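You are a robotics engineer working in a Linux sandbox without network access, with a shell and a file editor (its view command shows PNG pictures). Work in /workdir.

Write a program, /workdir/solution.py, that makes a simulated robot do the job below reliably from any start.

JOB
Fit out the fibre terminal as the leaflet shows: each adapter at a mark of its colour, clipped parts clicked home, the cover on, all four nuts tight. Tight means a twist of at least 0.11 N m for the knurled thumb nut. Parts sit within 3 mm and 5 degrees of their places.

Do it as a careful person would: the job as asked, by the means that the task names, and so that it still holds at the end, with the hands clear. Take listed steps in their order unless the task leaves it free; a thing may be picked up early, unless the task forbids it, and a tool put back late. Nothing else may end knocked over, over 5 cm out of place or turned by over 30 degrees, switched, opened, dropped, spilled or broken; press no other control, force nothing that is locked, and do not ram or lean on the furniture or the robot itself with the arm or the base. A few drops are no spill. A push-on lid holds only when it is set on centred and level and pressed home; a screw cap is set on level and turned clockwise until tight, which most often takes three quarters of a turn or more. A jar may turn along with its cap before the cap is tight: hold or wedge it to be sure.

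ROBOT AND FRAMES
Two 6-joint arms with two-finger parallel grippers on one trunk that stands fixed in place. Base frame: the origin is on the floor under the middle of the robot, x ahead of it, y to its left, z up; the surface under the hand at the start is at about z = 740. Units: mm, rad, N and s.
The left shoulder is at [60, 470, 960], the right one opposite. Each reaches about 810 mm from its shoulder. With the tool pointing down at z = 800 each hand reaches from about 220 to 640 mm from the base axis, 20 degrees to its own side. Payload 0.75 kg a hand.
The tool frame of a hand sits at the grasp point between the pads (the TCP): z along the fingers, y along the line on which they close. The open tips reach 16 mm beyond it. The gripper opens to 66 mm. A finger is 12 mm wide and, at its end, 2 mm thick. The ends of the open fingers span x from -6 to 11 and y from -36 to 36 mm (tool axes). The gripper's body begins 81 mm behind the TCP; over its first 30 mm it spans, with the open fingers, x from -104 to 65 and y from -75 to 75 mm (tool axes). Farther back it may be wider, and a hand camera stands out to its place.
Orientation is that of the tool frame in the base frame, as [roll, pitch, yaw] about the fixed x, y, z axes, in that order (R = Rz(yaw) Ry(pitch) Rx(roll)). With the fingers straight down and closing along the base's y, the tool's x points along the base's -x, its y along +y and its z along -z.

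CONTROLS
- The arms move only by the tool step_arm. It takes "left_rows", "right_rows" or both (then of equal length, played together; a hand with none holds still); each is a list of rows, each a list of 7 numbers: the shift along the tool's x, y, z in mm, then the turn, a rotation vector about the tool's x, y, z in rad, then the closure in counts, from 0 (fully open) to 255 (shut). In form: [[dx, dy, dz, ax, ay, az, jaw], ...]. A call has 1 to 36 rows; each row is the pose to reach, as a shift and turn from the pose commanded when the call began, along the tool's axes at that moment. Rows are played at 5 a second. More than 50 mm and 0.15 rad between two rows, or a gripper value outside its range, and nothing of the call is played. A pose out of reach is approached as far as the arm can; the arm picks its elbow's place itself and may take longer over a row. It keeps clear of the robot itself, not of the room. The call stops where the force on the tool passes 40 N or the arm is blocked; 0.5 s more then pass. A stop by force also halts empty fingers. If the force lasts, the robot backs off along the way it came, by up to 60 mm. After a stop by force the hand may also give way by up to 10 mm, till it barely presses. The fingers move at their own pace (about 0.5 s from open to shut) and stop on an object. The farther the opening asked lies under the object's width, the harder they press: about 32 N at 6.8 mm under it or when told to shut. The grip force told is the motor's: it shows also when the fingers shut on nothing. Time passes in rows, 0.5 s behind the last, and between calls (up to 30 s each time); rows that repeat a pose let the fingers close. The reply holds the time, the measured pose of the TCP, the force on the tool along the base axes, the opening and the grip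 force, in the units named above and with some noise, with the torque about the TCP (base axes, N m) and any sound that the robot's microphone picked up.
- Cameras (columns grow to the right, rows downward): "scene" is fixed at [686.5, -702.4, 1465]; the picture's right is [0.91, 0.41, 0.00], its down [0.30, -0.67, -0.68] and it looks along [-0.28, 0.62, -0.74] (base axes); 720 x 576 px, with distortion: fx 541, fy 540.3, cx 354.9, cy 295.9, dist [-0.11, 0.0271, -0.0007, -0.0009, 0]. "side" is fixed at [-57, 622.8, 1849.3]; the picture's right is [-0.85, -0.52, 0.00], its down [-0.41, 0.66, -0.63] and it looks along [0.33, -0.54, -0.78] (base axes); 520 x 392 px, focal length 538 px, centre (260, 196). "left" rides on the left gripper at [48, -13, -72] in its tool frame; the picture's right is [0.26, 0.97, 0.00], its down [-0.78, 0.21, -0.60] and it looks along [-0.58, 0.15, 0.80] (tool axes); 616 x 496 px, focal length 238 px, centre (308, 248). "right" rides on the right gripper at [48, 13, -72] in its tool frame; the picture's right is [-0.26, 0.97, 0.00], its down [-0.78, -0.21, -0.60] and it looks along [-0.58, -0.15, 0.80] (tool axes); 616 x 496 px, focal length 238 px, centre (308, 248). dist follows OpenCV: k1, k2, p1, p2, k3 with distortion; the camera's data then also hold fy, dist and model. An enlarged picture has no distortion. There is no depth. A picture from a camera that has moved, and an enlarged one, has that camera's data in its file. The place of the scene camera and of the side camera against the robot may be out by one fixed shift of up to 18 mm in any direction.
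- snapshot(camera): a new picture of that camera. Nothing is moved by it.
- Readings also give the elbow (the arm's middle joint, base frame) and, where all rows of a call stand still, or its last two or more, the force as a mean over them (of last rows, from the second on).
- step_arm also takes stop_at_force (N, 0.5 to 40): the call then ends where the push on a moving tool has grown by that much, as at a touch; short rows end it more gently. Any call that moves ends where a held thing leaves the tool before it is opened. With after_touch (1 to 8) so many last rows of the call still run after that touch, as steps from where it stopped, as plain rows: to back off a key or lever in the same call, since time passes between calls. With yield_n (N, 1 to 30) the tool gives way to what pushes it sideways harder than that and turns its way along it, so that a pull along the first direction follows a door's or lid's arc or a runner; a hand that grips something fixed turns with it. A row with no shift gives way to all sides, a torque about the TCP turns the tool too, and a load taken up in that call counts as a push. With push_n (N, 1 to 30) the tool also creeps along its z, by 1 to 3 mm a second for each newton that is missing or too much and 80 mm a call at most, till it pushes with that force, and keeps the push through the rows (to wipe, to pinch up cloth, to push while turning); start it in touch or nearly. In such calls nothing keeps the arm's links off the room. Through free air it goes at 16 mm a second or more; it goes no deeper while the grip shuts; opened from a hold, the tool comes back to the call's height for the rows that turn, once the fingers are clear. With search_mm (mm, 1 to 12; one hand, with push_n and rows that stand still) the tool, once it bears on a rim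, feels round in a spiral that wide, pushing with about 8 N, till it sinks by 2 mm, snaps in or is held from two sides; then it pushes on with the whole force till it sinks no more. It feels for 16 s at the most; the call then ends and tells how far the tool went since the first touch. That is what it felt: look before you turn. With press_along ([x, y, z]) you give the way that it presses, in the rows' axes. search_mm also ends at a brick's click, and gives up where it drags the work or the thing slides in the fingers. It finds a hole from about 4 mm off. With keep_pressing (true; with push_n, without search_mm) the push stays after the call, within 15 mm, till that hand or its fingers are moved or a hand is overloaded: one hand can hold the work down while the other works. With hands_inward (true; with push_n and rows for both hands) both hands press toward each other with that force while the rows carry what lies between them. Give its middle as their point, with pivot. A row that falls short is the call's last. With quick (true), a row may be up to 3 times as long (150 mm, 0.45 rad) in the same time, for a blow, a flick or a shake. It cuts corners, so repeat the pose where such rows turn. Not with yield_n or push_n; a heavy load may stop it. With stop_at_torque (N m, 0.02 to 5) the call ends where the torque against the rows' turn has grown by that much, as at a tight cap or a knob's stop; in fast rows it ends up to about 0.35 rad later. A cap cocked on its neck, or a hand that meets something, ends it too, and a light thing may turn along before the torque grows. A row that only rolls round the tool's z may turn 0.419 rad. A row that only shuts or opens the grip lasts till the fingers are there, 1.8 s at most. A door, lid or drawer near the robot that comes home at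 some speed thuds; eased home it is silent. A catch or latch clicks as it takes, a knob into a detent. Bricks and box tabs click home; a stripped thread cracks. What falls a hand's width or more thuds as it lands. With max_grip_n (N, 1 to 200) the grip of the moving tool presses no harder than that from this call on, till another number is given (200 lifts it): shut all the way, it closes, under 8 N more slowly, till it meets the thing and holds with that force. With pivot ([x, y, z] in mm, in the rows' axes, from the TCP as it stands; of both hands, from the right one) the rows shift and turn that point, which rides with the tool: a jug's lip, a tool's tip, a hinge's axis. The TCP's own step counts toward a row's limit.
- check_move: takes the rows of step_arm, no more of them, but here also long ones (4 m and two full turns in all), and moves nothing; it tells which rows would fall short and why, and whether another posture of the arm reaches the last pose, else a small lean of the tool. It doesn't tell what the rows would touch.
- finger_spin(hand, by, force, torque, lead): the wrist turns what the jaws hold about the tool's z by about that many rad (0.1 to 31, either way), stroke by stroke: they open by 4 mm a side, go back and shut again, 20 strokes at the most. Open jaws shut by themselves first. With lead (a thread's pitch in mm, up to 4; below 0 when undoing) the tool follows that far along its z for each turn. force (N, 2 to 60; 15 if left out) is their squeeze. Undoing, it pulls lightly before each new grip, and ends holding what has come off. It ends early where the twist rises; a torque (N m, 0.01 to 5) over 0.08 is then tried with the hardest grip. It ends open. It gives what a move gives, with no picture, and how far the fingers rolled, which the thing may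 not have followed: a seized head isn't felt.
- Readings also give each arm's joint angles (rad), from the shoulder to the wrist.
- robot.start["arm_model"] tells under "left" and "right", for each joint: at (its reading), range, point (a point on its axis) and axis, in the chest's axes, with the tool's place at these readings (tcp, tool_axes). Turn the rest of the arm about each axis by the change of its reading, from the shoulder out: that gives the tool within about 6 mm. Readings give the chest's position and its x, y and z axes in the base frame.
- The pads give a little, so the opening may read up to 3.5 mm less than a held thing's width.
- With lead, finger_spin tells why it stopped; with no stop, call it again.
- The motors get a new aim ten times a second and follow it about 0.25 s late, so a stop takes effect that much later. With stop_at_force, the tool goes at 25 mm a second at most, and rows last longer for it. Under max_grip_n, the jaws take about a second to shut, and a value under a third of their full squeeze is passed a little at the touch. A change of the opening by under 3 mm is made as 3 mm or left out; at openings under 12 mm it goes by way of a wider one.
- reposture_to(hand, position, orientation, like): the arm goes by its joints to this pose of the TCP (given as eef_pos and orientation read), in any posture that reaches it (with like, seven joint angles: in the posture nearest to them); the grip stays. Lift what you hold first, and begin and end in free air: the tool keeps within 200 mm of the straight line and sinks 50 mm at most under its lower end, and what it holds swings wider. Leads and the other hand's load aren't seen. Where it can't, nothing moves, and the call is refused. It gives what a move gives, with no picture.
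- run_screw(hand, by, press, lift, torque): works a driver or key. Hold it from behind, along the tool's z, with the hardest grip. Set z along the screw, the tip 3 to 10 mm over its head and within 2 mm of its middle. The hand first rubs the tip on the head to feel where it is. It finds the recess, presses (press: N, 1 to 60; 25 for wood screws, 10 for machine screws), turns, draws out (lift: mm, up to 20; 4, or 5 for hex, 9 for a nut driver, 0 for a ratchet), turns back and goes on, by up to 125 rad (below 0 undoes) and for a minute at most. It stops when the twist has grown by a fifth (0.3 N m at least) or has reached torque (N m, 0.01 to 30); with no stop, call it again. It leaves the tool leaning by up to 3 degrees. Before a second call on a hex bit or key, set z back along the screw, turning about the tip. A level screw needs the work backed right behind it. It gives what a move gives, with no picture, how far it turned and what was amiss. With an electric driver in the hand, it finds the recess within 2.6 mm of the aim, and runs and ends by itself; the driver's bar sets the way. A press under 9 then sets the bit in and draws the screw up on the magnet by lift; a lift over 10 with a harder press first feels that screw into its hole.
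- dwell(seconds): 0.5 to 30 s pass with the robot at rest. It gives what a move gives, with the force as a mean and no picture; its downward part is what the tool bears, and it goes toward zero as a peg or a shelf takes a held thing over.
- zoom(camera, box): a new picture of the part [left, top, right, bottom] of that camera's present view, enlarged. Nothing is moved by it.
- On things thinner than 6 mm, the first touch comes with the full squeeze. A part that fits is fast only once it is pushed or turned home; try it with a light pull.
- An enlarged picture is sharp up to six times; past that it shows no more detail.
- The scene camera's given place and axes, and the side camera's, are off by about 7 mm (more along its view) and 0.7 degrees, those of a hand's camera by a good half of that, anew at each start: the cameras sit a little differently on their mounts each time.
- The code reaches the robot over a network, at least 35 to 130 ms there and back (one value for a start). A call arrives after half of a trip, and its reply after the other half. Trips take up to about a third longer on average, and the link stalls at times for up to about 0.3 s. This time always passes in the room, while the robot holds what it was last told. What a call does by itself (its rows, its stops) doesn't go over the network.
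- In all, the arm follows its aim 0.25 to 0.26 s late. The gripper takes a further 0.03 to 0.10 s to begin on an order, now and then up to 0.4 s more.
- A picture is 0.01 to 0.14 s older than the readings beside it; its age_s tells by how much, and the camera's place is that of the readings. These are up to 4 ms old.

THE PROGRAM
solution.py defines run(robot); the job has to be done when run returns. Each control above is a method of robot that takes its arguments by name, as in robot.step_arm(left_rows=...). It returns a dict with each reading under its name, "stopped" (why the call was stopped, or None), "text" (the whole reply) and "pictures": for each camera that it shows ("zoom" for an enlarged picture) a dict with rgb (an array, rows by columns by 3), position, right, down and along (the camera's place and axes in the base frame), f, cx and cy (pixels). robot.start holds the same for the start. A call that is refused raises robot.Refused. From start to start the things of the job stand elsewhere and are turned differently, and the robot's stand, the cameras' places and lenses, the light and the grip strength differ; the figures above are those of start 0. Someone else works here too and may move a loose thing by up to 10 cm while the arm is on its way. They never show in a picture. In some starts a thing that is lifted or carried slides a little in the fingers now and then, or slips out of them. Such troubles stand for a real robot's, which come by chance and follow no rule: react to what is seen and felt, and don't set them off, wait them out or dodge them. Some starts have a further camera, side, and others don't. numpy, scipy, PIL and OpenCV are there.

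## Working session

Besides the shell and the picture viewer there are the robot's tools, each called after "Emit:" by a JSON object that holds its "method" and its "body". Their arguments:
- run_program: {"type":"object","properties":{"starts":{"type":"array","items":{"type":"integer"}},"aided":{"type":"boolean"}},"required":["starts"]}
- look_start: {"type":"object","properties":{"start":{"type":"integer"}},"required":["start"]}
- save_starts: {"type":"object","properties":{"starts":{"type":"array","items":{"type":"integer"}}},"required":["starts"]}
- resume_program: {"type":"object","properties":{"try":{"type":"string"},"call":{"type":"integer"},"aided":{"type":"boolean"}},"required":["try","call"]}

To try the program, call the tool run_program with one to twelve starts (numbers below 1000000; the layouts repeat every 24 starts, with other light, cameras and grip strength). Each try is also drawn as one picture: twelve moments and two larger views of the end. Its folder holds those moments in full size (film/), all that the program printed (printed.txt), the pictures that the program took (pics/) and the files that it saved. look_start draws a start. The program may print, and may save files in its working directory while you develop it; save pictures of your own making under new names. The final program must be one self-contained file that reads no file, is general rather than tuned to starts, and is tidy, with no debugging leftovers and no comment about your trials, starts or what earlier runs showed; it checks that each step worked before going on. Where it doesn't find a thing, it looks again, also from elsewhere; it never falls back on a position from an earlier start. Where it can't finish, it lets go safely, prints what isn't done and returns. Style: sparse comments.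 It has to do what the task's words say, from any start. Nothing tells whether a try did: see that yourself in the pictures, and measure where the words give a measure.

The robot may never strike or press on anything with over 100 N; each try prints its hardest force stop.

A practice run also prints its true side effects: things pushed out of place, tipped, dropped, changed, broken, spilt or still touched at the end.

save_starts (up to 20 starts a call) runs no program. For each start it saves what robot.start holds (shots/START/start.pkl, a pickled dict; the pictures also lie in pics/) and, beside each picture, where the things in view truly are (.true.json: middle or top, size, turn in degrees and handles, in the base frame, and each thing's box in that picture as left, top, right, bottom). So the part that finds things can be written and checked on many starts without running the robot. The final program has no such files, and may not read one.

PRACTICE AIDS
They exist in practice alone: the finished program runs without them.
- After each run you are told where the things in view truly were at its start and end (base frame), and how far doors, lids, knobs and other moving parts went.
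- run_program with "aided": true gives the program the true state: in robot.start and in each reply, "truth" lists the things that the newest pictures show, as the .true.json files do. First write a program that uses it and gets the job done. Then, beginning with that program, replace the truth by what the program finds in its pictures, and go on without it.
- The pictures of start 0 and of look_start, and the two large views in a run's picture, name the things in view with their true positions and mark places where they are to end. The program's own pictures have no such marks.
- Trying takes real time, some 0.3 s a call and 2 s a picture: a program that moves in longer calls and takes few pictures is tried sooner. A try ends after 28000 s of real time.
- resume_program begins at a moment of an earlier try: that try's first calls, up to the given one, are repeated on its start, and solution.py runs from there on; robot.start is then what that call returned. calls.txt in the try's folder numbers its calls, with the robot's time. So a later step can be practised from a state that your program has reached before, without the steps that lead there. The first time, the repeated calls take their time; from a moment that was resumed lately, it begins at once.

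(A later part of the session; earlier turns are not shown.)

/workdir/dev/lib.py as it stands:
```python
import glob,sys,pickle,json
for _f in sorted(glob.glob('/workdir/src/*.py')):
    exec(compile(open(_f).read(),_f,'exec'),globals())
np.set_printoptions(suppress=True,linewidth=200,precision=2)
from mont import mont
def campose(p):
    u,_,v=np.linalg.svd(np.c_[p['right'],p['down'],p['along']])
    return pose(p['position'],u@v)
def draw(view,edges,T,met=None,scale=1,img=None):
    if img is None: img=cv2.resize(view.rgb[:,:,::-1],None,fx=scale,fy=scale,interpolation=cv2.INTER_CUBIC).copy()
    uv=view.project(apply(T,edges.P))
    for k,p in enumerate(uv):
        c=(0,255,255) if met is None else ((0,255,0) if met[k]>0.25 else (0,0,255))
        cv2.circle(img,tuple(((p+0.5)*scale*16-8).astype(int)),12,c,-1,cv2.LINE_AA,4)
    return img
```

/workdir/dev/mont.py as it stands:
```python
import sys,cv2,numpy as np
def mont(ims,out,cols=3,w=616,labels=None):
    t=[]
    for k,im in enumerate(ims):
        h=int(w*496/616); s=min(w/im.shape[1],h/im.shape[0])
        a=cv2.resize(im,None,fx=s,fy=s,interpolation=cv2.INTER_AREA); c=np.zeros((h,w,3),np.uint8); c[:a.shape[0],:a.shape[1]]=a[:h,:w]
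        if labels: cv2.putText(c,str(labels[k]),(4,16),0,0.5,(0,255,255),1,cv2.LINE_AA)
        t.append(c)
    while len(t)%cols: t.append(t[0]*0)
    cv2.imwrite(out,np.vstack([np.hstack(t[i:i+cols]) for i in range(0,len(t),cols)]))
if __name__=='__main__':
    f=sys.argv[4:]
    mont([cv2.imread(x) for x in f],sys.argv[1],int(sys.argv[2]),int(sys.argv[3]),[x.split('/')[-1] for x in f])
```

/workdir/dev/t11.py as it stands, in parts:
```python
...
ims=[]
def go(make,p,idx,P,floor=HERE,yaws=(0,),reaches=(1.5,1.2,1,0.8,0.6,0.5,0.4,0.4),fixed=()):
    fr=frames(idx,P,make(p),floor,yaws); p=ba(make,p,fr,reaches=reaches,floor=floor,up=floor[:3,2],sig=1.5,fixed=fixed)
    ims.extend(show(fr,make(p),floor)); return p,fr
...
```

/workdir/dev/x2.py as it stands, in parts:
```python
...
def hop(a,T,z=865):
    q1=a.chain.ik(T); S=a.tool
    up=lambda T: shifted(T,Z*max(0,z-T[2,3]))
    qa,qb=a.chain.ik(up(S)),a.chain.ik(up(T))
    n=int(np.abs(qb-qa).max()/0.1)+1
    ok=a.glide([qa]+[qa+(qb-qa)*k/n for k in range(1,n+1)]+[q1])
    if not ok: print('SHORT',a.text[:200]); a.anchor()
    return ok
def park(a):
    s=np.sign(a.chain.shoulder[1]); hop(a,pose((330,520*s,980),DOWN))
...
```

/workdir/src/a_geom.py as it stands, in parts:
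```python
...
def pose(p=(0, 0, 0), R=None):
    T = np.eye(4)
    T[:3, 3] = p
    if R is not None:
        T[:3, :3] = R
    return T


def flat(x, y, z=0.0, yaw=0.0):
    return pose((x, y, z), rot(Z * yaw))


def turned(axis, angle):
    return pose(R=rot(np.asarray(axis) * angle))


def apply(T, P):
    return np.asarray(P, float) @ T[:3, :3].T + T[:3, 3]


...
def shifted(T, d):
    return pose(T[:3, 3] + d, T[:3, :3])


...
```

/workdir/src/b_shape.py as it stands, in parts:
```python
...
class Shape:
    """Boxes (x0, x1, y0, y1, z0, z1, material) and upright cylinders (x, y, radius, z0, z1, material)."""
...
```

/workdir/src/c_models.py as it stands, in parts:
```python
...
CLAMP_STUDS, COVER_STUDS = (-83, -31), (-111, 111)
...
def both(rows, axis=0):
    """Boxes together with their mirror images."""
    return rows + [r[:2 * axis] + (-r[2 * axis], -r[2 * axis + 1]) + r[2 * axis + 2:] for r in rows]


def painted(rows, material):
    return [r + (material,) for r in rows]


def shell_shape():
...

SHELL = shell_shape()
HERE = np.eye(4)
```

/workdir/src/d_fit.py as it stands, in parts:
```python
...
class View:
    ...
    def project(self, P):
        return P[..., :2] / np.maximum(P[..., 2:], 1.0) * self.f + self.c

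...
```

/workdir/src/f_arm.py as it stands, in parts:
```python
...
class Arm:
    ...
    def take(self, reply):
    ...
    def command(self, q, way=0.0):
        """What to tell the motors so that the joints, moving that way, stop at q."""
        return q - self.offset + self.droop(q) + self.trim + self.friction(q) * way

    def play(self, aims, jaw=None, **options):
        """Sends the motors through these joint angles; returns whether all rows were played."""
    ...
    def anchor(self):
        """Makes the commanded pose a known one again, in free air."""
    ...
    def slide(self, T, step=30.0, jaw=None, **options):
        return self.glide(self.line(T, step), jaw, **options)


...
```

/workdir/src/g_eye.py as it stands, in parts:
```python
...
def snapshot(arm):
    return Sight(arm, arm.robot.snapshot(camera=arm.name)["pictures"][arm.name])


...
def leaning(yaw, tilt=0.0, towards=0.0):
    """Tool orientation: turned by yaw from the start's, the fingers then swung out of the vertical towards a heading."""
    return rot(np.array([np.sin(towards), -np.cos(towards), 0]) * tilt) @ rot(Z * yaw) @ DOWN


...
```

View /tmp/m.png

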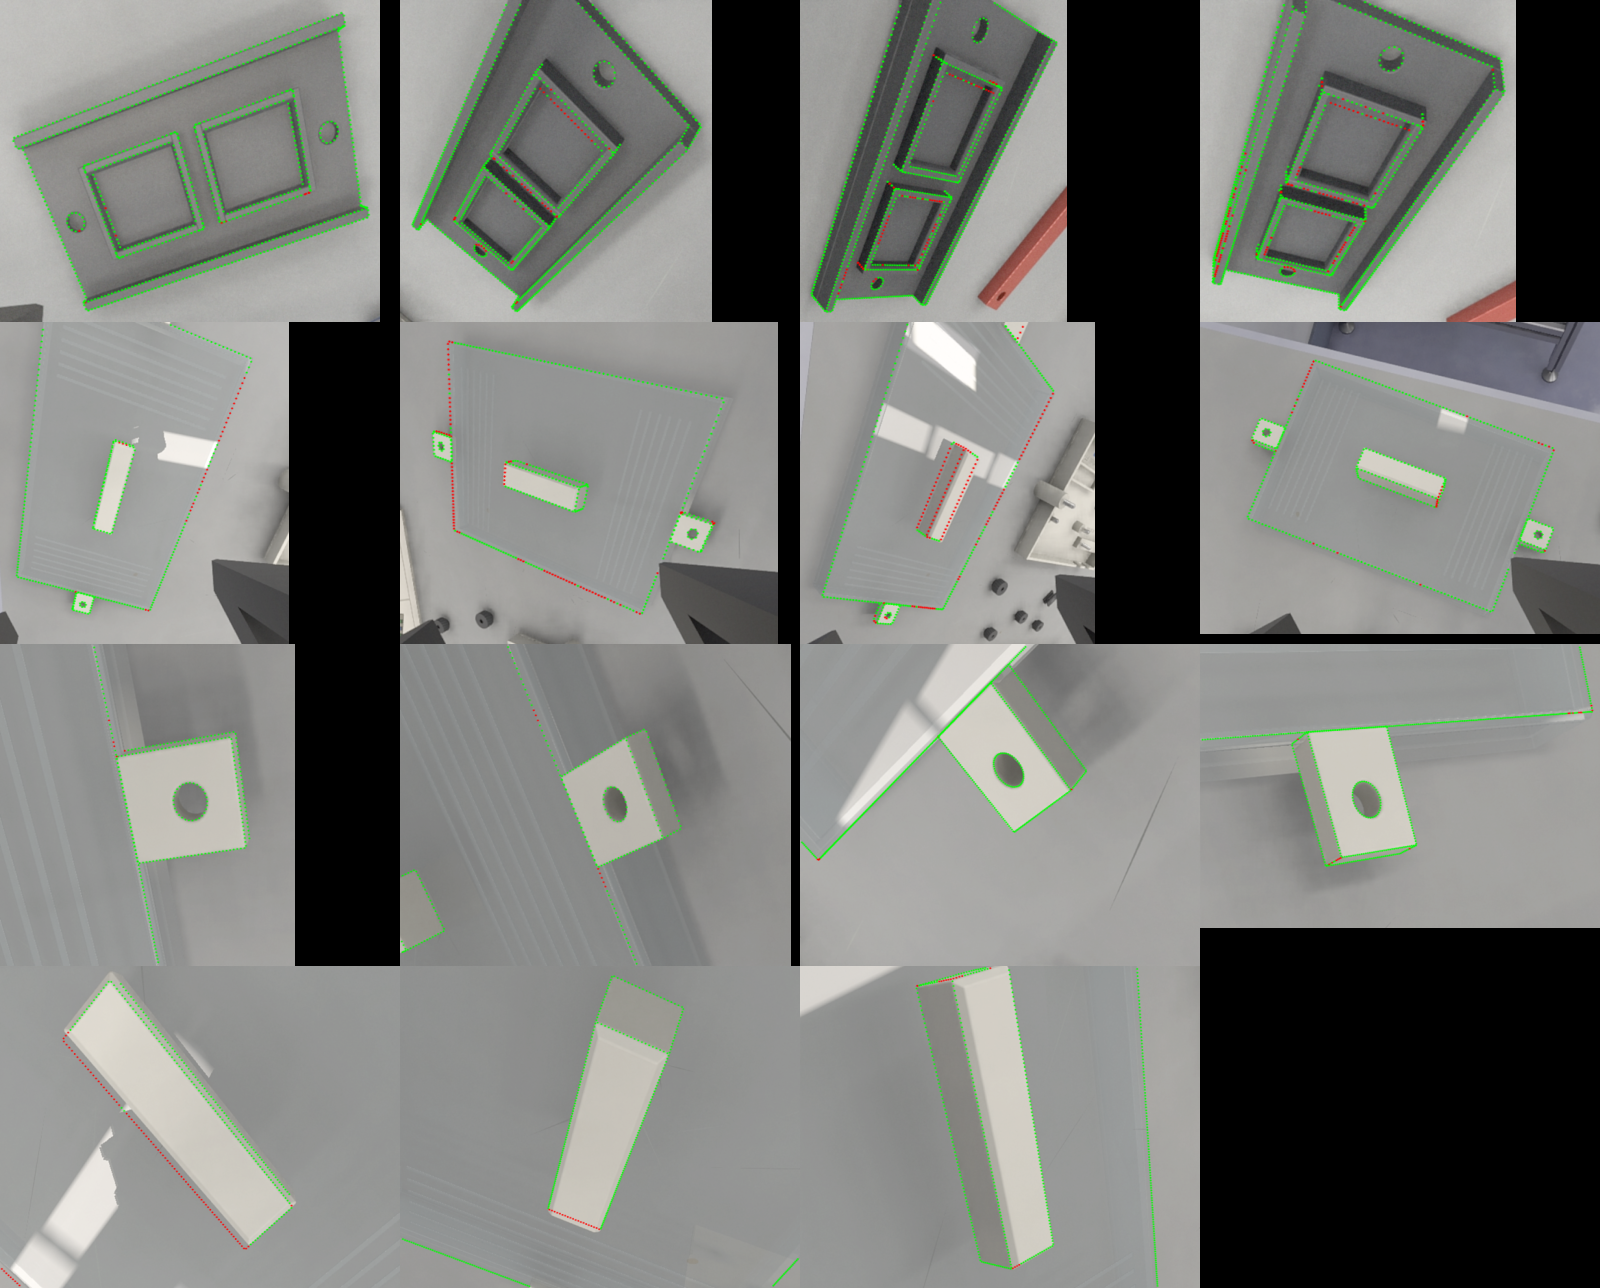

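```bash
cd /workdir/dev && cat > t13.py <<'EOF'
from t11 import *
def deck(p):
    l,w,t=p['l'],p['w'],p['t']; c,a,b,A,B=p['c'],p['a'],p['b'],p['A'],p['B']
    fr=both([(c-A,c+A,b,B,0,p['f'],SLATE)],1)+[(c-A,c-a,-B,B,0,p['f'],SLATE),(c+a,c+A,-B,B,0,p['f'],SLATE)]
    return Shape([(-l,l,-w,w,0,t,SLATE)]+both([(-l,l,p['w0'],w,0,p['h'],SLATE)],1)+both(fr),[(s*p['x'],0,p['r'],t,t+.05,STEEL) for s in(-1,1)])
def cover(p):
    l,w=p['l'],p['w']
    return Shape([(-l,l,-w,w,p['h']-.05,p['h'],GLASS),(-p['hl'],p['hl'],-p['hw'],p['hw'],p['h'],p['hh'],WHITE),(-p['hl']+p['bv'],p['hl']-p['bv'],-p['hw']+p['bv'],p['hw']-p['bv'],p['hh']+p['bv']-.05,p['hh']+p['bv'],WHITE)]+both([(p['t0'],p['t1'],-p['tw'],p['tw'],p['z0'],p['z1'],WHITE)]),[(s*p['x'],0,p['r'],p['z1'],p['z1']+.05,HOLE) for s in(-1,1)])
p,fr=go(deck,dict(l=50,w=27,t=3.7,w0=24,h=10.6,c=18,a=13.3,b=11.3,A=15.5,B=14,f=8.4,x=43,r=3),range(41,45),flat(483,61,740,rad(96)),reaches=(1,0.8,0.6,0.5,0.5,0.5))
# ortho picture of the frames' top plane
v=fr[0]['views'][0]; g=np.stack(np.meshgrid(np.arange(-40,40,.05),np.arange(-20,20,.05)),-1); P=np.dstack([g,np.full(g.shape[:2],p['f'])])
o=cv2.remap(v.rgb,v.project(apply(fr[0]['T'],P)).astype(np.float32),None,cv2.INTER_CUBIC); o=np.clip((o-35.)*4,0,255).astype(np.uint8)
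for k in range(0,1600,100): o[:12,k]=(0,0,255); o[395:405,k]=(0,0,255)
for k in range(0,800,20): o[k,430:450]=(0,0,255) if k%100 else (0,255,0)
ims.clear()
go(cover,dict(l=99.5,w=67.7,h=19,hl=32,hw=8,hh=32.5,bv=1.5,t0=99.5,t1=120,tw=9,z0=13,z1=18.5,x=111,r=3.1),range(11,22),flat(486,-431,740,rad(173)),reaches=(2,1.5,1.2,1,0.8,0.6,0.5),fixed=('x','t1'))
mont(ims[:4]+ims[7:],'/tmp/m.png',4,400); cv2.imwrite('/tmp/m.png',np.vstack([o,cv2.imread('/tmp/m.png')]))
EOF
time python3 t13.py
```

```text
yaw 0.0 [0.96, 0.93, 0.88, 0.9]
l=49.76(0.13) w=26.88(0.07) t=3.61(0.12) w0=23.99(0.07) h=10.40(0.10) c=17.98(0.06) a=13.29(0.08) b=11.03(0.07) A=15.17(0.06) B=14.19(0.06) f=8.40(0.10) x=42.92(0.17) r=2.83(0.10)
support [0.98 0.94 0.91 0.91]
yaw 0.0 [0.88, 0.8, 0.76, 0.81, 0.98, 0.94, 0.92, 0.9, 0.97, 0.86, 0.91]
l=99.11(0.07) w=67.34(0.12) h=17.66(0.28) hl=31.94(0.10) hw=8.03(0.04) hh=30.85(0.30) bv=1.25(0.54) t0=99.06(0.08) tw=9.00(0.04) z0=12.25(0.34) z1=17.59(0.31) r=3.10(0.05)
support [0.86 0.8  0.78 0.82 0.98 0.95 0.95 0.96 0.98 0.89 0.94]
real	0m4.935s
user	0m5.112s
sys	0m0.339s
```

View /tmp/m.png

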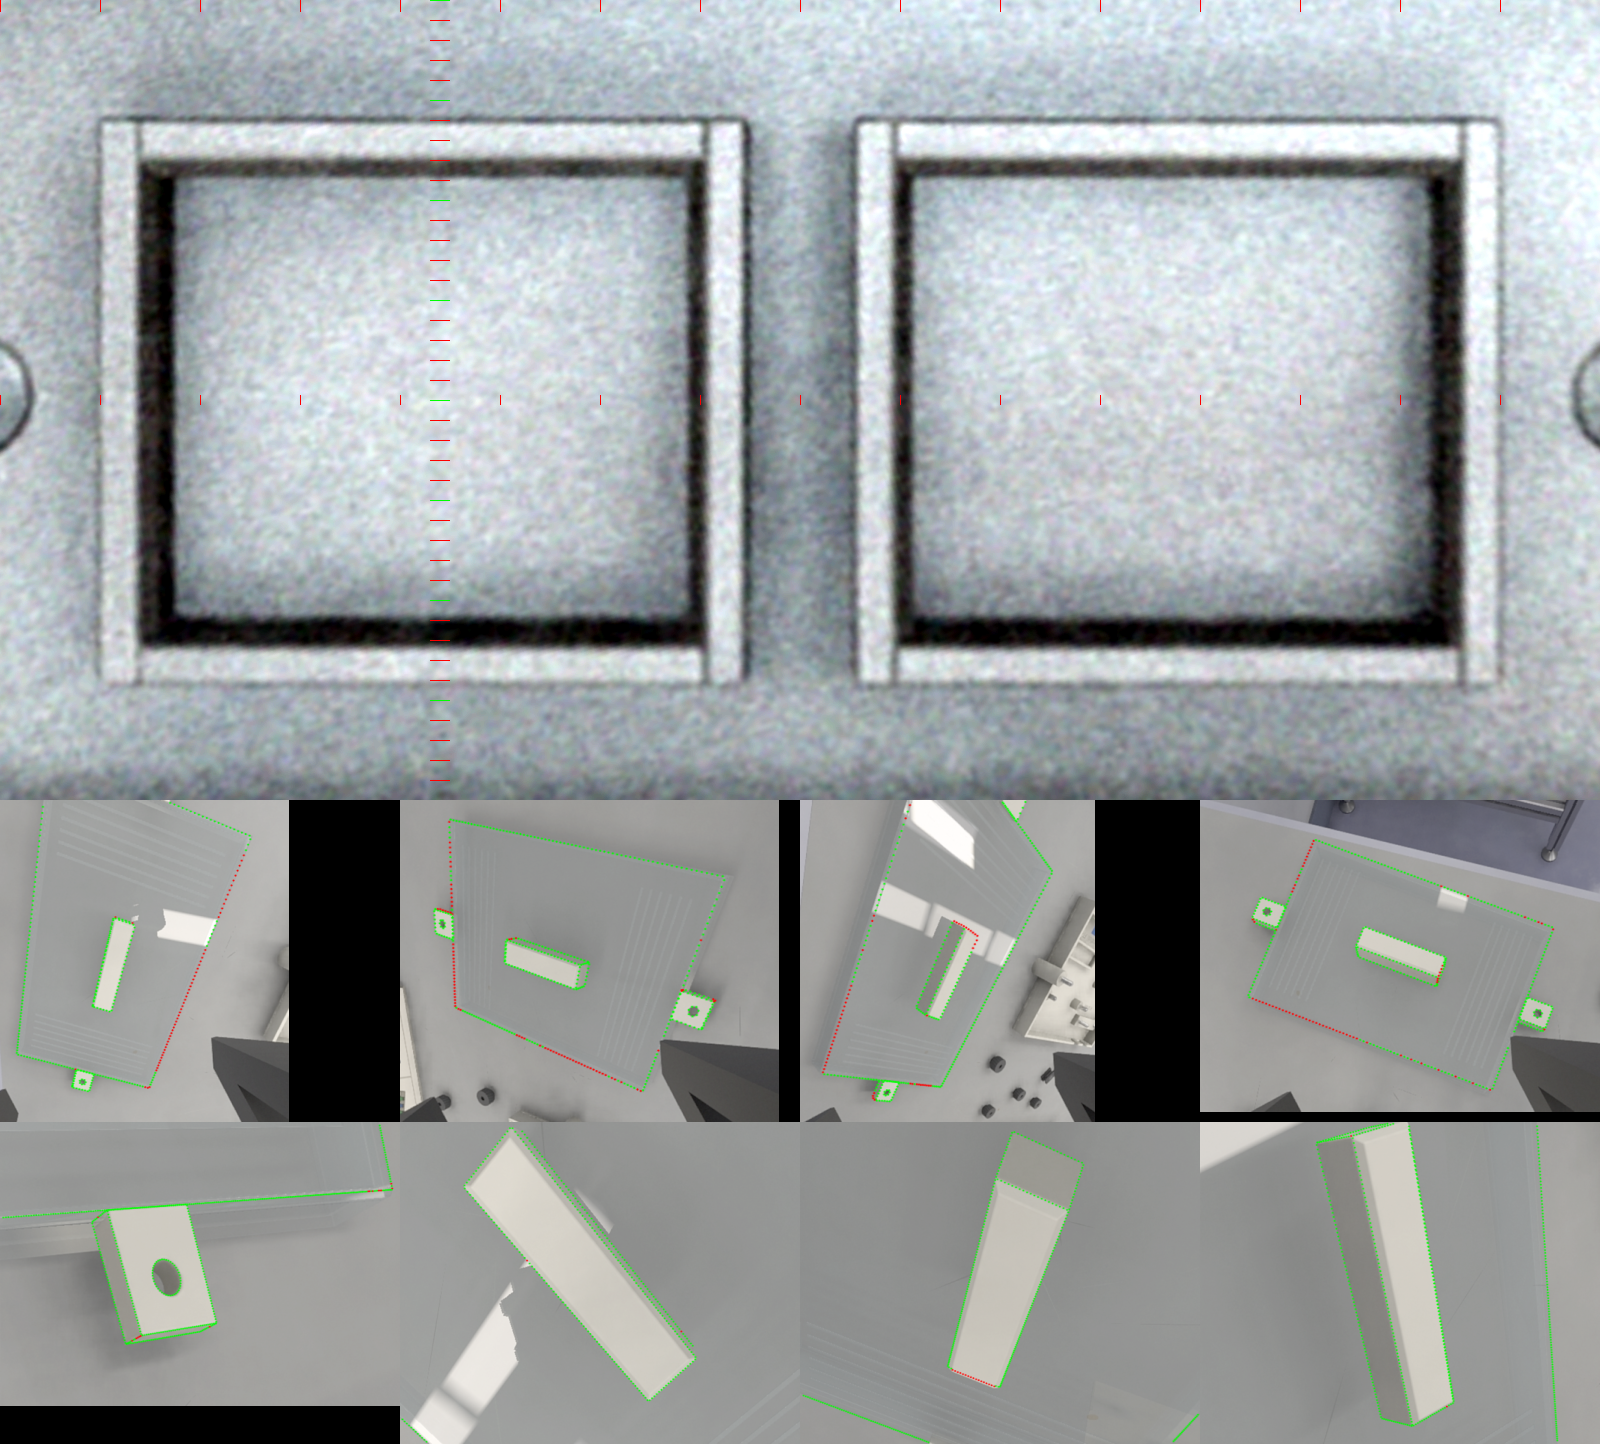

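```bash
cd /workdir && python3 - <<'EOF'
s=open('src/c_models.py').read()
s=s.replace('''SHELL = shell_shape()
HERE = np.eye(4)
''','''def adapter_shape(colour):
    ports = both(both([(0.75, 5.45, 12.5, 13.65, 2.45, 7.6, WHITE)]), 1)
    return Shape([(-6.45, 6.45, -13.45, 13.45, 0, 10, colour), (-10.45, 10.45, -1.5, 1.5, 0, 10, colour)] + ports)


def deck_shape():
    frame = both([(2.85, 35.15, 12.15, 14.15, 0, 8.4), (5.7, 32.3, 11.3, 12.2, 0, 3.9)], 1)
    frame += [(x, x + 2, -14.15, 14.15, 0, 8.4) for x in (2.85, 33.15)]
    boxes = [(-49.9, 49.9, -26.9, 26.9, 0, 3.6)] + both([(-49.9, 49.9, 24, 26.9, 0, 10.45)], 1) + both(frame)
    return Shape(painted(boxes, SLATE), [(x, 0, 2.85, 3.6, 3.65, STEEL) for x in (-43, 43)])


def cover_shape():
    handle = [(-32, 32, -8, 8, 18, 31.6), (-30.5, 30.5, -6.5, 6.5, 33.3, 33.35)]
    return Shape(painted(handle + both([(99.1, 120, -9, 9, 12.7, 18)]), WHITE),
                 [(x, 0, 3.1, 18, 18.05, HOLE) for x in COVER_STUDS])


HERE = np.eye(4)
SHELL, DECK, COVER = shell_shape(), deck_shape(), cover_shape()
SPOOL = Shape(cyls=[(0, 0, 19.4, 14.4, 16.8, YELLOW), (0, 0, 15.65, 0, 14.4, YELLOW), (0, 0, 5.2, 16.8, 16.85, HOLE)])
NUT = Shape(cyls=[(0, 0, 9.25, 3.8, 13.7, BLACK), (0, 0, 6.2, 0, 3.8, BLACK), (0, 0, 2.8, 13.7, 13.75, HOLE)])
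CLAMP = Shape([(-33.8, 33.8, -6.85, 6.85, 0, 7.6, RED)], [(x, 0, 3.05, 7.6, 7.65, HOLE) for x in (-26, 26)])
GROMMET = Shape(painted(both([(-10.45, 10.45, 2.5, 5.45, 0, 15)], 1) + [(-7.3, 7.3, -2.5, 2.5, 3, 15)], BLACK))
HOLDER = Shape(painted([(-13, 13, -11, 11, 0, 10.6)]
                       + [(-13, 13, y - 0.8, y + 0.8, 10.6, 14.7) for y in np.arange(-3, 4) * 3.4], ORANGE))
SPLITTER = Shape([(-27.9, 27.9, -5.9, 5.9, 0, 14.2, STEEL)]
                 + both([(24, 28, -6, 6, 0.7, 13.5, SLATE)]))
''')
open('src/c_models.py','w').write(s)
EOF
cat > solution.py <<'EOF'
import sys; sys.path.insert(0,'/workdir/dev')
from x2 import *
def run(robot):
    log=[]; L,R,W=pickle.load(open('/workdir/dev/cal10b.pkl','rb'))[3]
    for a in(L,R): a.robot=robot; a.take(robot.start); a.jaw=0; a.anchor()
    rng=np.random.default_rng(0); park(L); a=R
    def err(T): return apply(a.tool,Z*TIP)-apply(T,Z*TIP)
    def rec(tag,T): log.append((tag,a.q.copy(),a.aim.copy(),a.command(a.q),a.chain.ik(T),err(T)))
    for k in range(18):
        T=pose((rng.uniform(330,480),rng.uniform(-350,-120),830),leaning(rng.choice([0,PI/2,-PI/2])))
        hop(a,T,870); rec('hop',T)
        T=shifted(T,np.r_[rng.normal(size=2)*1.0,-4]); q1=a.chain.ik(T)
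        if k%3==0:      # integral per joint
            extra=np.zeros(6)
            for i in range(6):
                q0=a.q; d=q1-q0; way=np.clip(d/0.0006,-1,1)
                a.play([a.command(q1,way)+extra*way]); rec('A',T)
                extra+=np.clip((q1-a.q)*np.sign(d),-.002,.002)*0.8
        elif k%3==1:    # back off and approach the same way
            bias=np.zeros(6); back=a.chain.ik(shifted(T,Z*4))-q1; way=np.where(np.abs(back)>0.002,-np.sign(back),1); back=back-way*np.array([5,0,0,5,0,8])*1e-3
            for i in range(6):
                a.play([a.command(q1+back,-way)+bias]*2+[a.command(q1+back/2,way)+bias,a.command(q1,way)+bias]); rec('B',T)
                bias+=(q1-a.q)*(1 if i==0 else .6)
        else:           # dither
            bias=np.zeros(6)
            for i in range(6):
                a.play([a.command(q1,s*(-1)**j)+bias for j,s in enumerate([2.6,2.3,2,1.7,1.4,1.1,.8,.4,0])]); rec('C',T)
                bias+=(q1-a.q)*(1 if i==0 else .6)
    pickle.dump(log,open('log.pkl','wb'))
    # drag the shell by its middle pin boss
    G=W@pose((1,20,6+TIP),leaning(PI/2))@pose((-PAD_X,0,0))
    a.play([a.aim],jaw=24); hop(a,shifted(G,Z*40),870); a.slide(G,10); print('at',gap(G,a.tool))
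    a.play([a.aim]*5,jaw=0); print(a.text)
    for d in ((-20,-20,0),(-20,-20,0),(0,0,15),(0,0,15)):
        G=shifted(G,d); a.slide(G,5); print('drag',gap(G,a.tool),a.force,a.opening)
    v=snapshot(a); robot.snapshot(camera='scene')
    G=shifted(G,(0,-25,0))@turned(Z,rad(-38)); a.slide(G,5); G=shifted(G,(0,0,-30)); a.slide(G,5); print('down',gap(G,a.tool),a.force,a.opening)
    a.play([a.aim]*3,jaw=24); a.slide(shifted(G,Z*80))
EOF
```

```text
(no output)
```

Emit:
{"method": "run_program", "body": {"starts": [3]}}

```text
start 3: the program ran to its end; ended at 291 s after 149 calls; force stops 0; side effects: none; picture: runs/012_start3/film.png
truly, at the start (base frame, mm): terminal shell middle [461.0, -176.0, 764.0], turned -91.0 degrees; cable clamp middle [581.0, 45.0, 744.0], turned 78.0 degrees; splice deck middle [483.0, 61.0, 745.0], turned 96.0 degrees; clear terminal cover middle [486.0, -431.0, 757.0], turned 173.0 degrees; blue adapter middle [410.0, -3.0, 745.0], turned -74.0 degrees; blue adapter middle [294.0, -266.0, 745.0], turned 46.0 degrees; green adapter middle [295.0, -133.0, 745.0], turned -126.0 degrees; green adapter middle [313.0, -457.0, 745.0], turned -3.0 degrees; blue adapter middle [278.0, -199.0, 745.0], turned -1.0 degrees; green adapter middle [344.0, -241.0, 745.0], turned 29.0 degrees; cable grommet middle [591.0, -125.0, 746.0], turned 147.0 degrees; cable grommet middle [324.0, -354.0, 746.0], turned 104.0 degrees; fibre spool middle [305.0, 98.0, 748.0], turned 164.0 degrees; fibre spool middle [385.0, 131.0, 748.0], turned 42.0 degrees; splitter module middle [326.0, -12.0, 746.0], turned -2.0 degrees; knurled thumb nut middle [620.0, -187.0, 747.0], turned 167.0 degrees
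truly, at the end (base frame, mm): terminal shell middle [424.0, -254.0, 774.0], turned -53.0 degrees; cable clamp middle [581.0, 45.0, 744.0], turned 78.0 degrees; splice deck middle [483.0, 61.0, 745.0], turned 96.0 degrees; clear terminal cover middle [486.0, -432.0, 757.0], turned 173.0 degrees; blue adapter middle [410.0, -3.0, 745.0], turned -74.0 degrees; blue adapter middle [294.0, -266.0, 745.0], turned 46.0 degrees; green adapter middle [295.0, -133.0, 745.0], turned -126.0 degrees; green adapter middle [313.0, -457.0, 745.0], turned -3.0 degrees; blue adapter middle [278.0, -199.0, 745.0], turned -1.0 degrees; green adapter middle [340.0, -241.0, 745.0], turned 18.0 degrees; cable grommet middle [591.0, -125.0, 746.0], turned 147.0 degrees; cable grommet middle [324.0, -354.0, 746.0], turned 104.0 degrees; fibre spool middle [305.0, 98.0, 748.0], turned 164.0 degrees; fibre spool middle [385.0, 131.0, 748.0], turned 42.0 degrees; splitter module middle [326.0, -12.0, 746.0], turned -2.0 degrees; knurled thumb nut middle [620.0, -187.0, 747.0], turned 167.0 degrees
at [ 1.04 -0.22  0.54  0.    0.   -0.01]
time_s: 276.3
left_eef_pos: [331.6, 516.2, 982.0]
left_orientation: [-3.112, 0.009, -3.136]
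left_contact_force: [0.4, 0.6, 0.0]
left_mean force: [0.15, -0.08, 0.12]
left_torque: [0.01, -0.02, -0.02]
left_opening: 66.0
left_gripper_force: 0.1
left_joint angles: [-0.192, -0.239, 0.0, 2.094, 0.033, 1.285, -0.195]
left_elbow: [47.0, 468.1, 1265.9]
right_eef_pos: [483.6, -180.3, 763.6]
right_orientation: [3.109, -0.049, 2.993]
right_contact_force: [-4.7, -2.6, 4.1]
right_mean force: [-4.29, -2.38, 3.66]
right_torque: [0.02, -0.14, 0.1]
right_opening: 11.2
right_gripper_force: 27.1
right_joint angles: [0.578, 0.824, 0.0, 1.3, 0.066, 1.035, 0.693]
right_elbow: [277.9, -328.1, 1120.1]
right joints allow a turn about the tool's z of: [2.269, -3.665]
chest position: [-0.1, -0.0, 960.1]
chest axes: [[1.0, 0.0, 0.0001], [0.0, 1.0, 0.0], [-0.0001, 0.0, 1.0]]
drag [ 0.17  0.59  1.14 -0.   -0.   -0.  ] [10.1  8.  -7.2] 11.6
drag [-0.06  0.66  1.13 -0.   -0.   -0.01] [ 9.   7.6 -7.2] 11.6
drag [ 1.81 -1.45  2.91  0.01  0.01 -0.  ] [ 3.7  1.2 -9.3] 11.2
drag [ 1.76 -1.02  2.46  0.    0.01  0.  ] [ 2.2  2.7 -7. ] 11.2
down [ 1.38 -0.57 -6.78  0.    0.01 -0.  ] [-3.8 -3.1 17.2] 11.6
```

```bash
cd /workdir/dev && python3 - <<'EOF'
from lib import *
log=pickle.load(open('/workdir/runs/012_start3/log.pkl','rb'))
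for k in range(0,len(log),7):
    print(log[k+1][0],'hop',log[k][5],' | '.join('%.2f,%.2f'%(norm(l[5][:2]),l[5][2]) for l in log[k+1:k+7]))
for k in (0,21,7,14):
    print()
    for l in log[k:k+7]: print(l[0],'qerr',(l[1]-l[4])*1e3,'tension',(l[2]-l[3])*1e3,l[5])
EOF
```

```text
A hop [-0.26 -1.03  0.08] 0.67,-0.41 | 0.66,-0.33 | 0.57,0.10 | 0.66,0.20 | 0.39,0.12 | 0.37,0.30
B hop [-0.15 -1.12  0.69] 0.74,-0.56 | 0.54,-0.10 | 1.22,-1.74 | 1.43,0.62 | 1.20,0.71 | 0.59,0.19
C hop [ 0.44 -1.19  0.63] 0.88,1.50 | 1.56,-1.04 | 0.62,0.69 | 1.15,-1.26 | 0.49,0.16 | 2.09,0.63
A hop [-0.82  0.56 -0.32] 0.77,-0.34 | 0.64,-0.56 | 2.08,1.56 | 0.89,0.51 | 1.12,-0.97 | 0.68,-0.34
B hop [-0.22 -0.43  0.27] 0.95,-0.46 | 0.63,-0.98 | 0.33,-0.11 | 0.11,-0.19 | 2.03,1.16 | 0.53,0.27
C hop [ 0.16 -1.57  0.53] 1.91,-1.14 | 1.41,0.08 | 1.58,0.14 | 0.59,-0.76 | 0.73,0.02 | 0.96,1.53
A hop [-0.99  0.47  0.46] 0.44,-0.91 | 0.60,-0.57 | 1.06,-0.40 | 0.85,-0.56 | 0.42,-0.46 | 0.42,-0.22
B hop [-0.88 -0.44 -0.18] 0.56,-0.66 | 0.54,-0.13 | 1.75,0.62 | 0.48,-0.54 | 0.53,-0.19 | 0.55,0.38
C hop [-1.41  0.19  1.15] 0.31,-1.27 | 0.72,-0.13 | 1.90,-0.61 | 1.30,0.52 | 0.90,1.06 | 1.10,0.24
A hop [-1.31 -0.23  0.01] 1.49,-1.06 | 1.16,-1.40 | 0.36,0.12 | 0.29,0.16 | 2.62,-2.07 | 1.30,-0.49
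B hop [ 0.16 -0.23 -0.03] 1.68,-1.53 | 1.03,0.76 | 0.90,0.18 | 0.96,-0.20 | 0.23,0.45 | 1.84,-1.02
C hop [-0.   -1.35  0.08] 1.88,-0.89 | 0.29,0.83 | 0.23,-0.09 | 1.13,-1.48 | 0.47,0.26 | 0.35,0.76
A hop [-1.44 -1.38  0.91] 2.37,-0.87 | 1.59,-0.86 | 0.90,-0.76 | 0.36,-0.26 | 0.13,0.16 | 2.28,-1.74
B hop [ 0.37 -0.23  0.53] 0.40,-0.77 | 1.03,-0.17 | 0.24,0.83 | 0.37,0.51 | 0.77,-1.17 | 1.02,-0.27
C hop [-0.51  0.31  0.74] 1.99,-0.71 | 1.37,-0.41 | 0.66,0.32 | 0.55,-0.11 | 0.25,-0.48 | 1.10,-0.11
A hop [-1.53 -0.35  0.36] 1.67,-1.10 | 0.52,-0.90 | 0.21,0.90 | 1.13,-0.06 | 1.00,-0.26 | 0.60,0.07
B hop [-0.17 -1.28 -0.5 ] 1.86,-1.32 | 0.59,-0.19 | 1.04,0.14 | 0.70,0.70 | 0.54,-0.50 | 0.49,0.14
C hop [-0.48 -0.01  1.04] 0.32,-2.00 | 2.48,-0.84 | 1.77,0.46 | 1.57,1.31 | 1.87,0.67 | 1.27,0.83

hop qerr [-1.53 -0.9   1.24 -1.08  1.53 -5.42] tension [ 1.53 12.66  4.76  1.09 -4.04  5.42] [-0.26 -1.03  0.08]
A qerr [-0.34  0.7   0.55  4.26  0.05 -3.65] tension [ 2.5  11.11  5.44 -1.86 -2.56  8.66] [-0.56  0.37 -0.41]
A qerr [-0.74  0.11  1.22 -1.7  -0.96  1.09] tension [  3.91 -11.36  -6.31   0.84   0.75   5.51] [-0.01 -0.66 -0.33]
A qerr [ 0.42 -1.    1.31  0.71  0.52 -9.08] tension [ 5.74 -1.11 -7.86 -1.2   1.24  3.35] [-0.57  0.04  0.1 ]
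A qerr [-0.   -0.48 -0.03  1.59 -2.39 -2.35] tension [-4.1  11.01 -7.55 -0.59  1.24  6.48] [0.42 0.51 0.2 ]
A qerr [-0.08 -0.15 -0.27  1.65 -0.82 -0.55] tension [ 0.12  8.83  0.65 -1.92  0.59  6.28] [0.17 0.36 0.12]
A qerr [-0.15 -0.44 -0.51  1.73  2.56  1.49] tension [ 0.89  3.13  4.   -3.32 -2.17  4.18] [-0.36  0.08  0.3 ]

hop qerr [ 3.37 -1.33  3.64 -3.23 -3.3   2.67] tension [-3.37 13.17  2.35  3.3   0.81 -2.68] [-0.82  0.56 -0.32]
A qerr [ 2.54  1.01 -0.31 -1.61  0.12 -2.43] tension [-7.84 10.9   6.31  4.14 -2.62 -2.57] [-0.35  0.69 -0.34]
A qerr [-2.69  1.44 -0.14  4.29  1.68 -3.69] tension [ -4.21 -12.51   3.38  -0.61  -2.21   7.09] [-0.34 -0.55 -0.56]
A qerr [-3.02 -4.37  1.03  0.7  -6.96 -0.18] tension [ 8.32 -7.91  0.45 -2.89  3.12  5.19] [ 2.04 -0.36  1.56]
A qerr [-1.57 -1.86  1.1   0.17 -3.71  1.12] tension [ 8.47 12.48 -6.62 -2.91  6.09  0.4 ] [ 0.83 -0.32  0.51]
A qerr [ 1.55  1.8   0.99  0.2   1.05 -2.21] tension [ 6.6  10.33 -7.42 -1.    2.85 -2.03] [-1.09  0.27 -0.97]
A qerr [ 1.61  2.21 -2.41 -3.3  -0.17 -0.61] tension [ -8.53 -12.86  -4.79   2.34  -2.93   3.25] [ 0.58  0.36 -0.34]

hop qerr [-1.78 -1.16 -0.49 -0.04  4.95 -4.75] tension [ 1.78 14.83  6.49  0.04 -7.48  4.74] [-0.15 -1.12  0.69]
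B qerr [-0.53  0.83  0.59 -0.12  1.58 -5.54] tension [ 5.83 12.9   5.4   2.61 -4.11 10.53] [-0.43 -0.6  -0.56]
B qerr [ 1.43 -2.12  4.29 -1.23 -7.04  4.87] tension [ 4.41 14.98  1.11  3.89  3.    5.67] [-0.01  0.54 -0.1 ]
B qerr [-0.75  3.11  0.94  0.26  1.71  4.72] tension [ 5.73 11.08  1.86  3.09 -1.63  2.89] [-0.83 -0.9  -1.74]
B qerr [ 1.15  0.38 -3.07 -1.1  -1.55 -3.69] tension [ 4.28 11.94  5.36  4.32  0.71  8.48] [0.99 1.04 0.62]
B qerr [-0.82 -0.11 -2.51 -1.66 -0.18  1.55] tension [ 5.56 12.2   6.64  5.56  0.25  5.45] [ 1.19 -0.08  0.71]
B qerr [ 0.35 -0.13 -0.46  0.16 -1.69 -2.  ] tension [ 4.88 12.28  6.09  4.68  1.87  8.07] [0.36 0.47 0.19]

hop qerr [-2.44 -1.68  0.86  0.16  1.45 -6.93] tension [ 2.44 16.06  5.14 -0.15 -3.95  6.93] [ 0.44 -1.19  0.63]
C qerr [ 2.08 -4.27  2.49 -3.01 -4.43 -0.47] tension [-2.08  4.23 -2.48  3.1   4.49  0.49] [0.31 0.83 1.5 ]
C qerr [-2.95  1.56  0.92  1.86  2.37 -0.48] tension [ 0.87  2.71 -3.43  1.08  2.02  0.94] [-0.16 -1.55 -1.04]
C qerr [-0.68 -0.61 -1.37 -0.    0.24  1.12] tension [ 0.37  3.95 -1.66  1.89  2.79 -0.36] [0.61 0.03 0.69]
C qerr [ 0.23  2.79 -0.6   1.49 -5.97  1.11] tension [-0.13  0.94 -1.63  0.35  8.87 -1.02] [ 0.61  0.97 -1.26]
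C qerr [-0.43 -1.44  2.11 -1.31 -1.85 -2.09] tension [ 0.39  3.45 -3.97  2.35  8.31  1.52] [ 0.2  -0.44  0.16]
C qerr [-0.15 -2.48  2.35  1.5   7.63 -0.67] tension [ 0.37  5.33 -5.49  0.24 -0.15  1.33] [-1.79 -1.08  0.63]
```

```bash
cd /workdir && cat > solution.py <<'EOF'
import sys; sys.path.insert(0,'/workdir/dev')
from x2 import *
def run(robot):
    log=[]; L,R,W=pickle.load(open('/workdir/dev/cal10b.pkl','rb'))[3]
    for a in(L,R): a.robot=robot; a.take(robot.start); a.jaw=0; a.anchor()
    rng=np.random.default_rng(0); park(L); a=R
    T=pose((420,-200,830),leaning(0)); hop(a,T,870); q1=a.chain.ik(T)
    def rec(tag): log.append((tag,a.q-q1,apply(a.tool,Z*TIP)-apply(T,Z*TIP)))
    d=a.chain.ik(shifted(T,Z))-q1; way=-np.sign(d)*(np.abs(d)>3e-4)
    for step,n,hold in ((0.5,8,0),(2,4,0),(2,4,3),(4,2,0),(8,1,0),(20,1,0)):
        for i in range(7):
            a.play([a.command(q1+d*step*n,-way)]*2+[a.command(q1+d*step*k,way) for k in range(n,-1,-1)]+[a.command(q1,way)]*hold); rec((step,n,hold))
    for i in range(7):
        a.play([a.command(q1+d*8,-way)]*2)
        C=a.chain.fk(a.command(q1,way)); a.take(robot.reposture_to(hand='right',position=C[:3,3].tolist(),orientation=Rotation.from_matrix(C[:3,:3]).as_euler('xyz').tolist())); a.aim=a.command(q1,way); rec('repost')
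    for i in range(7): a.play([a.aim]*3); rec('hold')
    for i in range(7): a.take(robot.dwell(seconds=0.5)); rec('dwell')
    for i in range(28): a.play([a.command(q1+d*(-0.3*i),way)]); rec('creep'); log[-1][1][:]+=d*0.3*i; log[-1][2][2]+=0.3*i
    pickle.dump(log,open('log.pkl','wb'))
EOF
```

```text
(no output)
```

Emit:
{"method": "run_program", "body": {"starts": [3]}}

```text
start 3: the program ran to its end; ended at 145 s after 103 calls; force stops 0; side effects: none; picture: runs/013_start3/film.png
truly, at the start (base frame, mm): terminal shell middle [461.0, -176.0, 764.0], turned -91.0 degrees; cable clamp middle [581.0, 45.0, 744.0], turned 78.0 degrees; splice deck middle [483.0, 61.0, 745.0], turned 96.0 degrees; clear terminal cover middle [486.0, -431.0, 757.0], turned 173.0 degrees; blue adapter middle [410.0, -3.0, 745.0], turned -74.0 degrees; blue adapter middle [294.0, -266.0, 745.0], turned 46.0 degrees; green adapter middle [295.0, -133.0, 745.0], turned -126.0 degrees; green adapter middle [313.0, -457.0, 745.0], turned -3.0 degrees; blue adapter middle [278.0, -199.0, 745.0], turned -1.0 degrees; green adapter middle [344.0, -241.0, 745.0], turned 29.0 degrees; cable grommet middle [591.0, -125.0, 746.0], turned 147.0 degrees; cable grommet middle [324.0, -354.0, 746.0], turned 104.0 degrees; fibre spool middle [305.0, 98.0, 748.0], turned 164.0 degrees; fibre spool middle [385.0, 131.0, 748.0], turned 42.0 degrees; splitter module middle [326.0, -12.0, 746.0], turned -2.0 degrees; knurled thumb nut middle [620.0, -187.0, 747.0], turned 167.0 degrees
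truly, at the end (base frame, mm): terminal shell middle [461.0, -176.0, 764.0], turned -91.0 degrees; cable clamp middle [581.0, 45.0, 744.0], turned 78.0 degrees; splice deck middle [483.0, 61.0, 745.0], turned 96.0 degrees; clear terminal cover middle [486.0, -431.0, 757.0], turned 173.0 degrees; blue adapter middle [410.0, -3.0, 745.0], turned -74.0 degrees; blue adapter middle [294.0, -266.0, 745.0], turned 46.0 degrees; green adapter middle [295.0, -133.0, 745.0], turned -126.0 degrees; green adapter middle [313.0, -457.0, 745.0], turned -3.0 degrees; blue adapter middle [278.0, -199.0, 745.0], turned -1.0 degrees; green adapter middle [344.0, -241.0, 745.0], turned 29.0 degrees; cable grommet middle [591.0, -125.0, 746.0], turned 147.0 degrees; cable grommet middle [324.0, -354.0, 746.0], turned 104.0 degrees; fibre spool middle [305.0, 98.0, 748.0], turned 164.0 degrees; fibre spool middle [385.0, 131.0, 748.0], turned 42.0 degrees; splitter module middle [326.0, -12.0, 746.0], turned -2.0 degrees; knurled thumb nut middle [620.0, -187.0, 747.0], turned 167.0 degrees
```

```bash
cd /workdir/dev && python3 - <<'EOF'
from lib import *
log=pickle.load(open('/workdir/runs/013_start3/log.pkl','rb'))
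for k in range(0,63,7):
    q=np.array([l[1] for l in log[k:k+7]])*1e3; p=np.array([l[2] for l in log[k:k+7]])
    print(log[k][0],'q',q.mean(0).round(1),q.std(0).round(1),'p',p.mean(0),p.std(0))
for l in log[14:21]+log[63:]: print(l[0],(l[1]*1e3).round(1),l[2])
EOF
```

```text
(0.5, 8, 0) q [-0.7  1.   1.2 -0.5 -1.8 -4.1] [0.2 1.6 1.6 1.2 3.1 0.7] p [ 0.08 -0.46 -0.73] [0.37 0.41 0.41]
(2, 4, 0) q [-0.7  1.1 -0.3 -0.  -1.2 -4.1] [0.1 1.1 1.9 1.2 3.4 0.9] p [ 0.36 -0.11 -0.41] [0.27 0.18 0.28]
(2, 4, 3) q [-0.5  1.7 -0.6 -0.7 -0.3 -3.3] [0.2 1.1 2.3 1.  2.3 0.1] p [ 0.26 -0.25 -0.62] [0.41 0.31 0.39]
(4, 2, 0) q [-0.3  1.   0.1 -0.4 -1.3 -3.1] [0.2 1.6 2.5 1.  2.7 0.5] p [ 0.19 -0.12 -0.49] [0.36 0.23 0.17]
(8, 1, 0) q [-0.4 -0.5  2.9 -0.2 -4.2 -3.4] [0.2 0.8 1.9 1.  3.  0.2] p [ 0.04 -0.24 -0.5 ] [0.6  0.4  0.29]
(20, 1, 0) q [-0.4  0.5 -1.2 -0.7  1.6 -1.9] [0.1 2.  3.6 1.5 3.5 1.8] p [ 0.22 -0.23  0.09] [0.43 0.3  0.65]
repost q [-0.3  0.9 -1.1 -1.1 -0.5 -0.6] [0.2 0.9 1.8 1.2 1.5 0.7] p [ 0.52 -0.06 -0.12] [0.26 0.29 0.26]
hold q [-0.2  1.3  3.1 -1.2 -3.4 -1.6] [0.1 0.5 1.  0.1 0.6 0. ] p [-0.33 -0.6  -1.35] [0.28 0.2  0.47]
dwell q [-0.4  2.8  5.1 -1.5 -3.9 -1.6] [0.1 0.4 0.4 0.1 0.2 0. ] p [-0.91 -1.26 -2.53] [0.15 0.15 0.28]
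(2, 4, 3) [-0.7  2.8 -0.3 -1.6  1.5 -3.4] [-0.15 -0.86 -1.19]
(2, 4, 3) [-0.5  3.  -3.2 -1.5  2.7 -3.4] [ 0.46 -0.31 -0.56]
(2, 4, 3) [-0.2  1.7  0.3  0.7 -2.5 -3.1] [ 0.13  0.11 -0.85]
(2, 4, 3) [-0.5  1.9 -0.5 -1.8 -2.1 -3.4] [ 0.62 -0.23 -0.73]
(2, 4, 3) [-0.2 -0.6  4.1  0.5 -4.  -3.1] [-0.5  -0.37 -0.79]
(2, 4, 3) [-0.6  1.1 -2.5  0.   0.9 -3.6] [0.64 0.14 0.12]
(2, 4, 3) [-0.7  2.  -2.3 -1.5  1.2 -3.4] [ 0.6  -0.25 -0.32]
creep [-0.6  3.5  5.9 -1.6 -4.2 -1.7] [-1.17 -1.54 -3.04]
creep [-0.5  3.1  5.8 -1.5 -3.4 -1.7] [-1.26 -1.55 -2.83]
creep [-0.6  2.8  5.4 -1.4 -4.6 -1.7] [-0.87 -1.31 -2.61]
creep [-0.6  2.2  5.8 -1.4 -5.  -1.7] [-0.84 -1.27 -2.43]
creep [-0.6  1.8  5.5 -1.4 -4.4 -1.7] [-0.85 -1.28 -2.22]
creep [ 0.1  0.9  5.4 -1.1 -3.3 -1.6] [-1.1  -1.   -1.75]
creep [-0.   0.5  5.3 -1.2 -2.6 -1.6] [-1.1  -1.09 -1.54]
creep [-0.   0.5  4.7 -1.2 -1.7 -1.6] [-1.08 -1.08 -1.41]
creep [ 0.2  0.6  4.2 -1.5 -3.2 -1.6] [-0.7  -0.78 -1.35]
creep [-0.4  0.3  5.  -1.7 -3.6 -1.7] [-0.66 -1.1  -1.36]
creep [-0.3 -0.5  5.6 -1.7 -3.3 -1.7] [-0.81 -1.14 -1.15]
creep [-0.5 -0.9  5.4 -1.5 -2.4 -1.7] [-0.84 -1.25 -0.96]
creep [ 0.2  0.5  4.9 -1.2 -2.1 -1.6] [-1.15 -1.01 -1.43]
creep [ 0.3  0.   4.8 -1.2 -1.3 -1.6] [-1.24 -1.01 -1.23]
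creep [-0.1  0.4  4.9 -1.5 -3.3 -1.7] [-0.8  -1.01 -1.4 ]
creep [-0.1  0.1  4.7 -1.5 -2.6 -1.7] [-0.81 -1.02 -1.19]
creep [-0.1 -0.3  4.5 -1.5 -3.9 -1.7] [-0.5  -0.77 -0.96]
creep [-0.2 -0.5  4.4 -1.3 -2.9 -1.8] [-0.62 -0.88 -0.86]
creep [-0.1 -1.   4.4 -1.2 -2.1 -1.7] [-0.71 -0.89 -0.65]
creep [-0.3 -0.1  4.  -1.3 -3.  -1.8] [-0.52 -0.86 -0.97]
creep [-0.3 -0.4  4.5 -1.3 -3.1 -1.8] [-0.61 -0.92 -0.93]
creep [-0.3 -0.8  5.  -1.6 -3.3 -1.8] [-0.67 -0.99 -0.86]
creep [-0.3 -0.4  4.2 -1.3 -2.9 -1.8] [-0.58 -0.88 -0.88]
creep [-0.2  0.1  4.3 -1.3 -3.9 -1.8] [-0.5  -0.79 -1.12]
creep [-0.2 -0.3  4.2 -1.5 -2.9 -1.8] [-0.6  -0.9  -0.92]
creep [-0.1 -0.4  3.9 -1.6 -2.8 -1.8] [-0.51 -0.8  -0.77]
creep [ 0.3 -0.2  4.1 -1.3 -2.7 -1.7] [-0.75 -0.69 -0.88]
creep [ 0.6 -0.2  3.8 -1.7 -2.2 -1.6] [-0.81 -0.64 -0.83]
```

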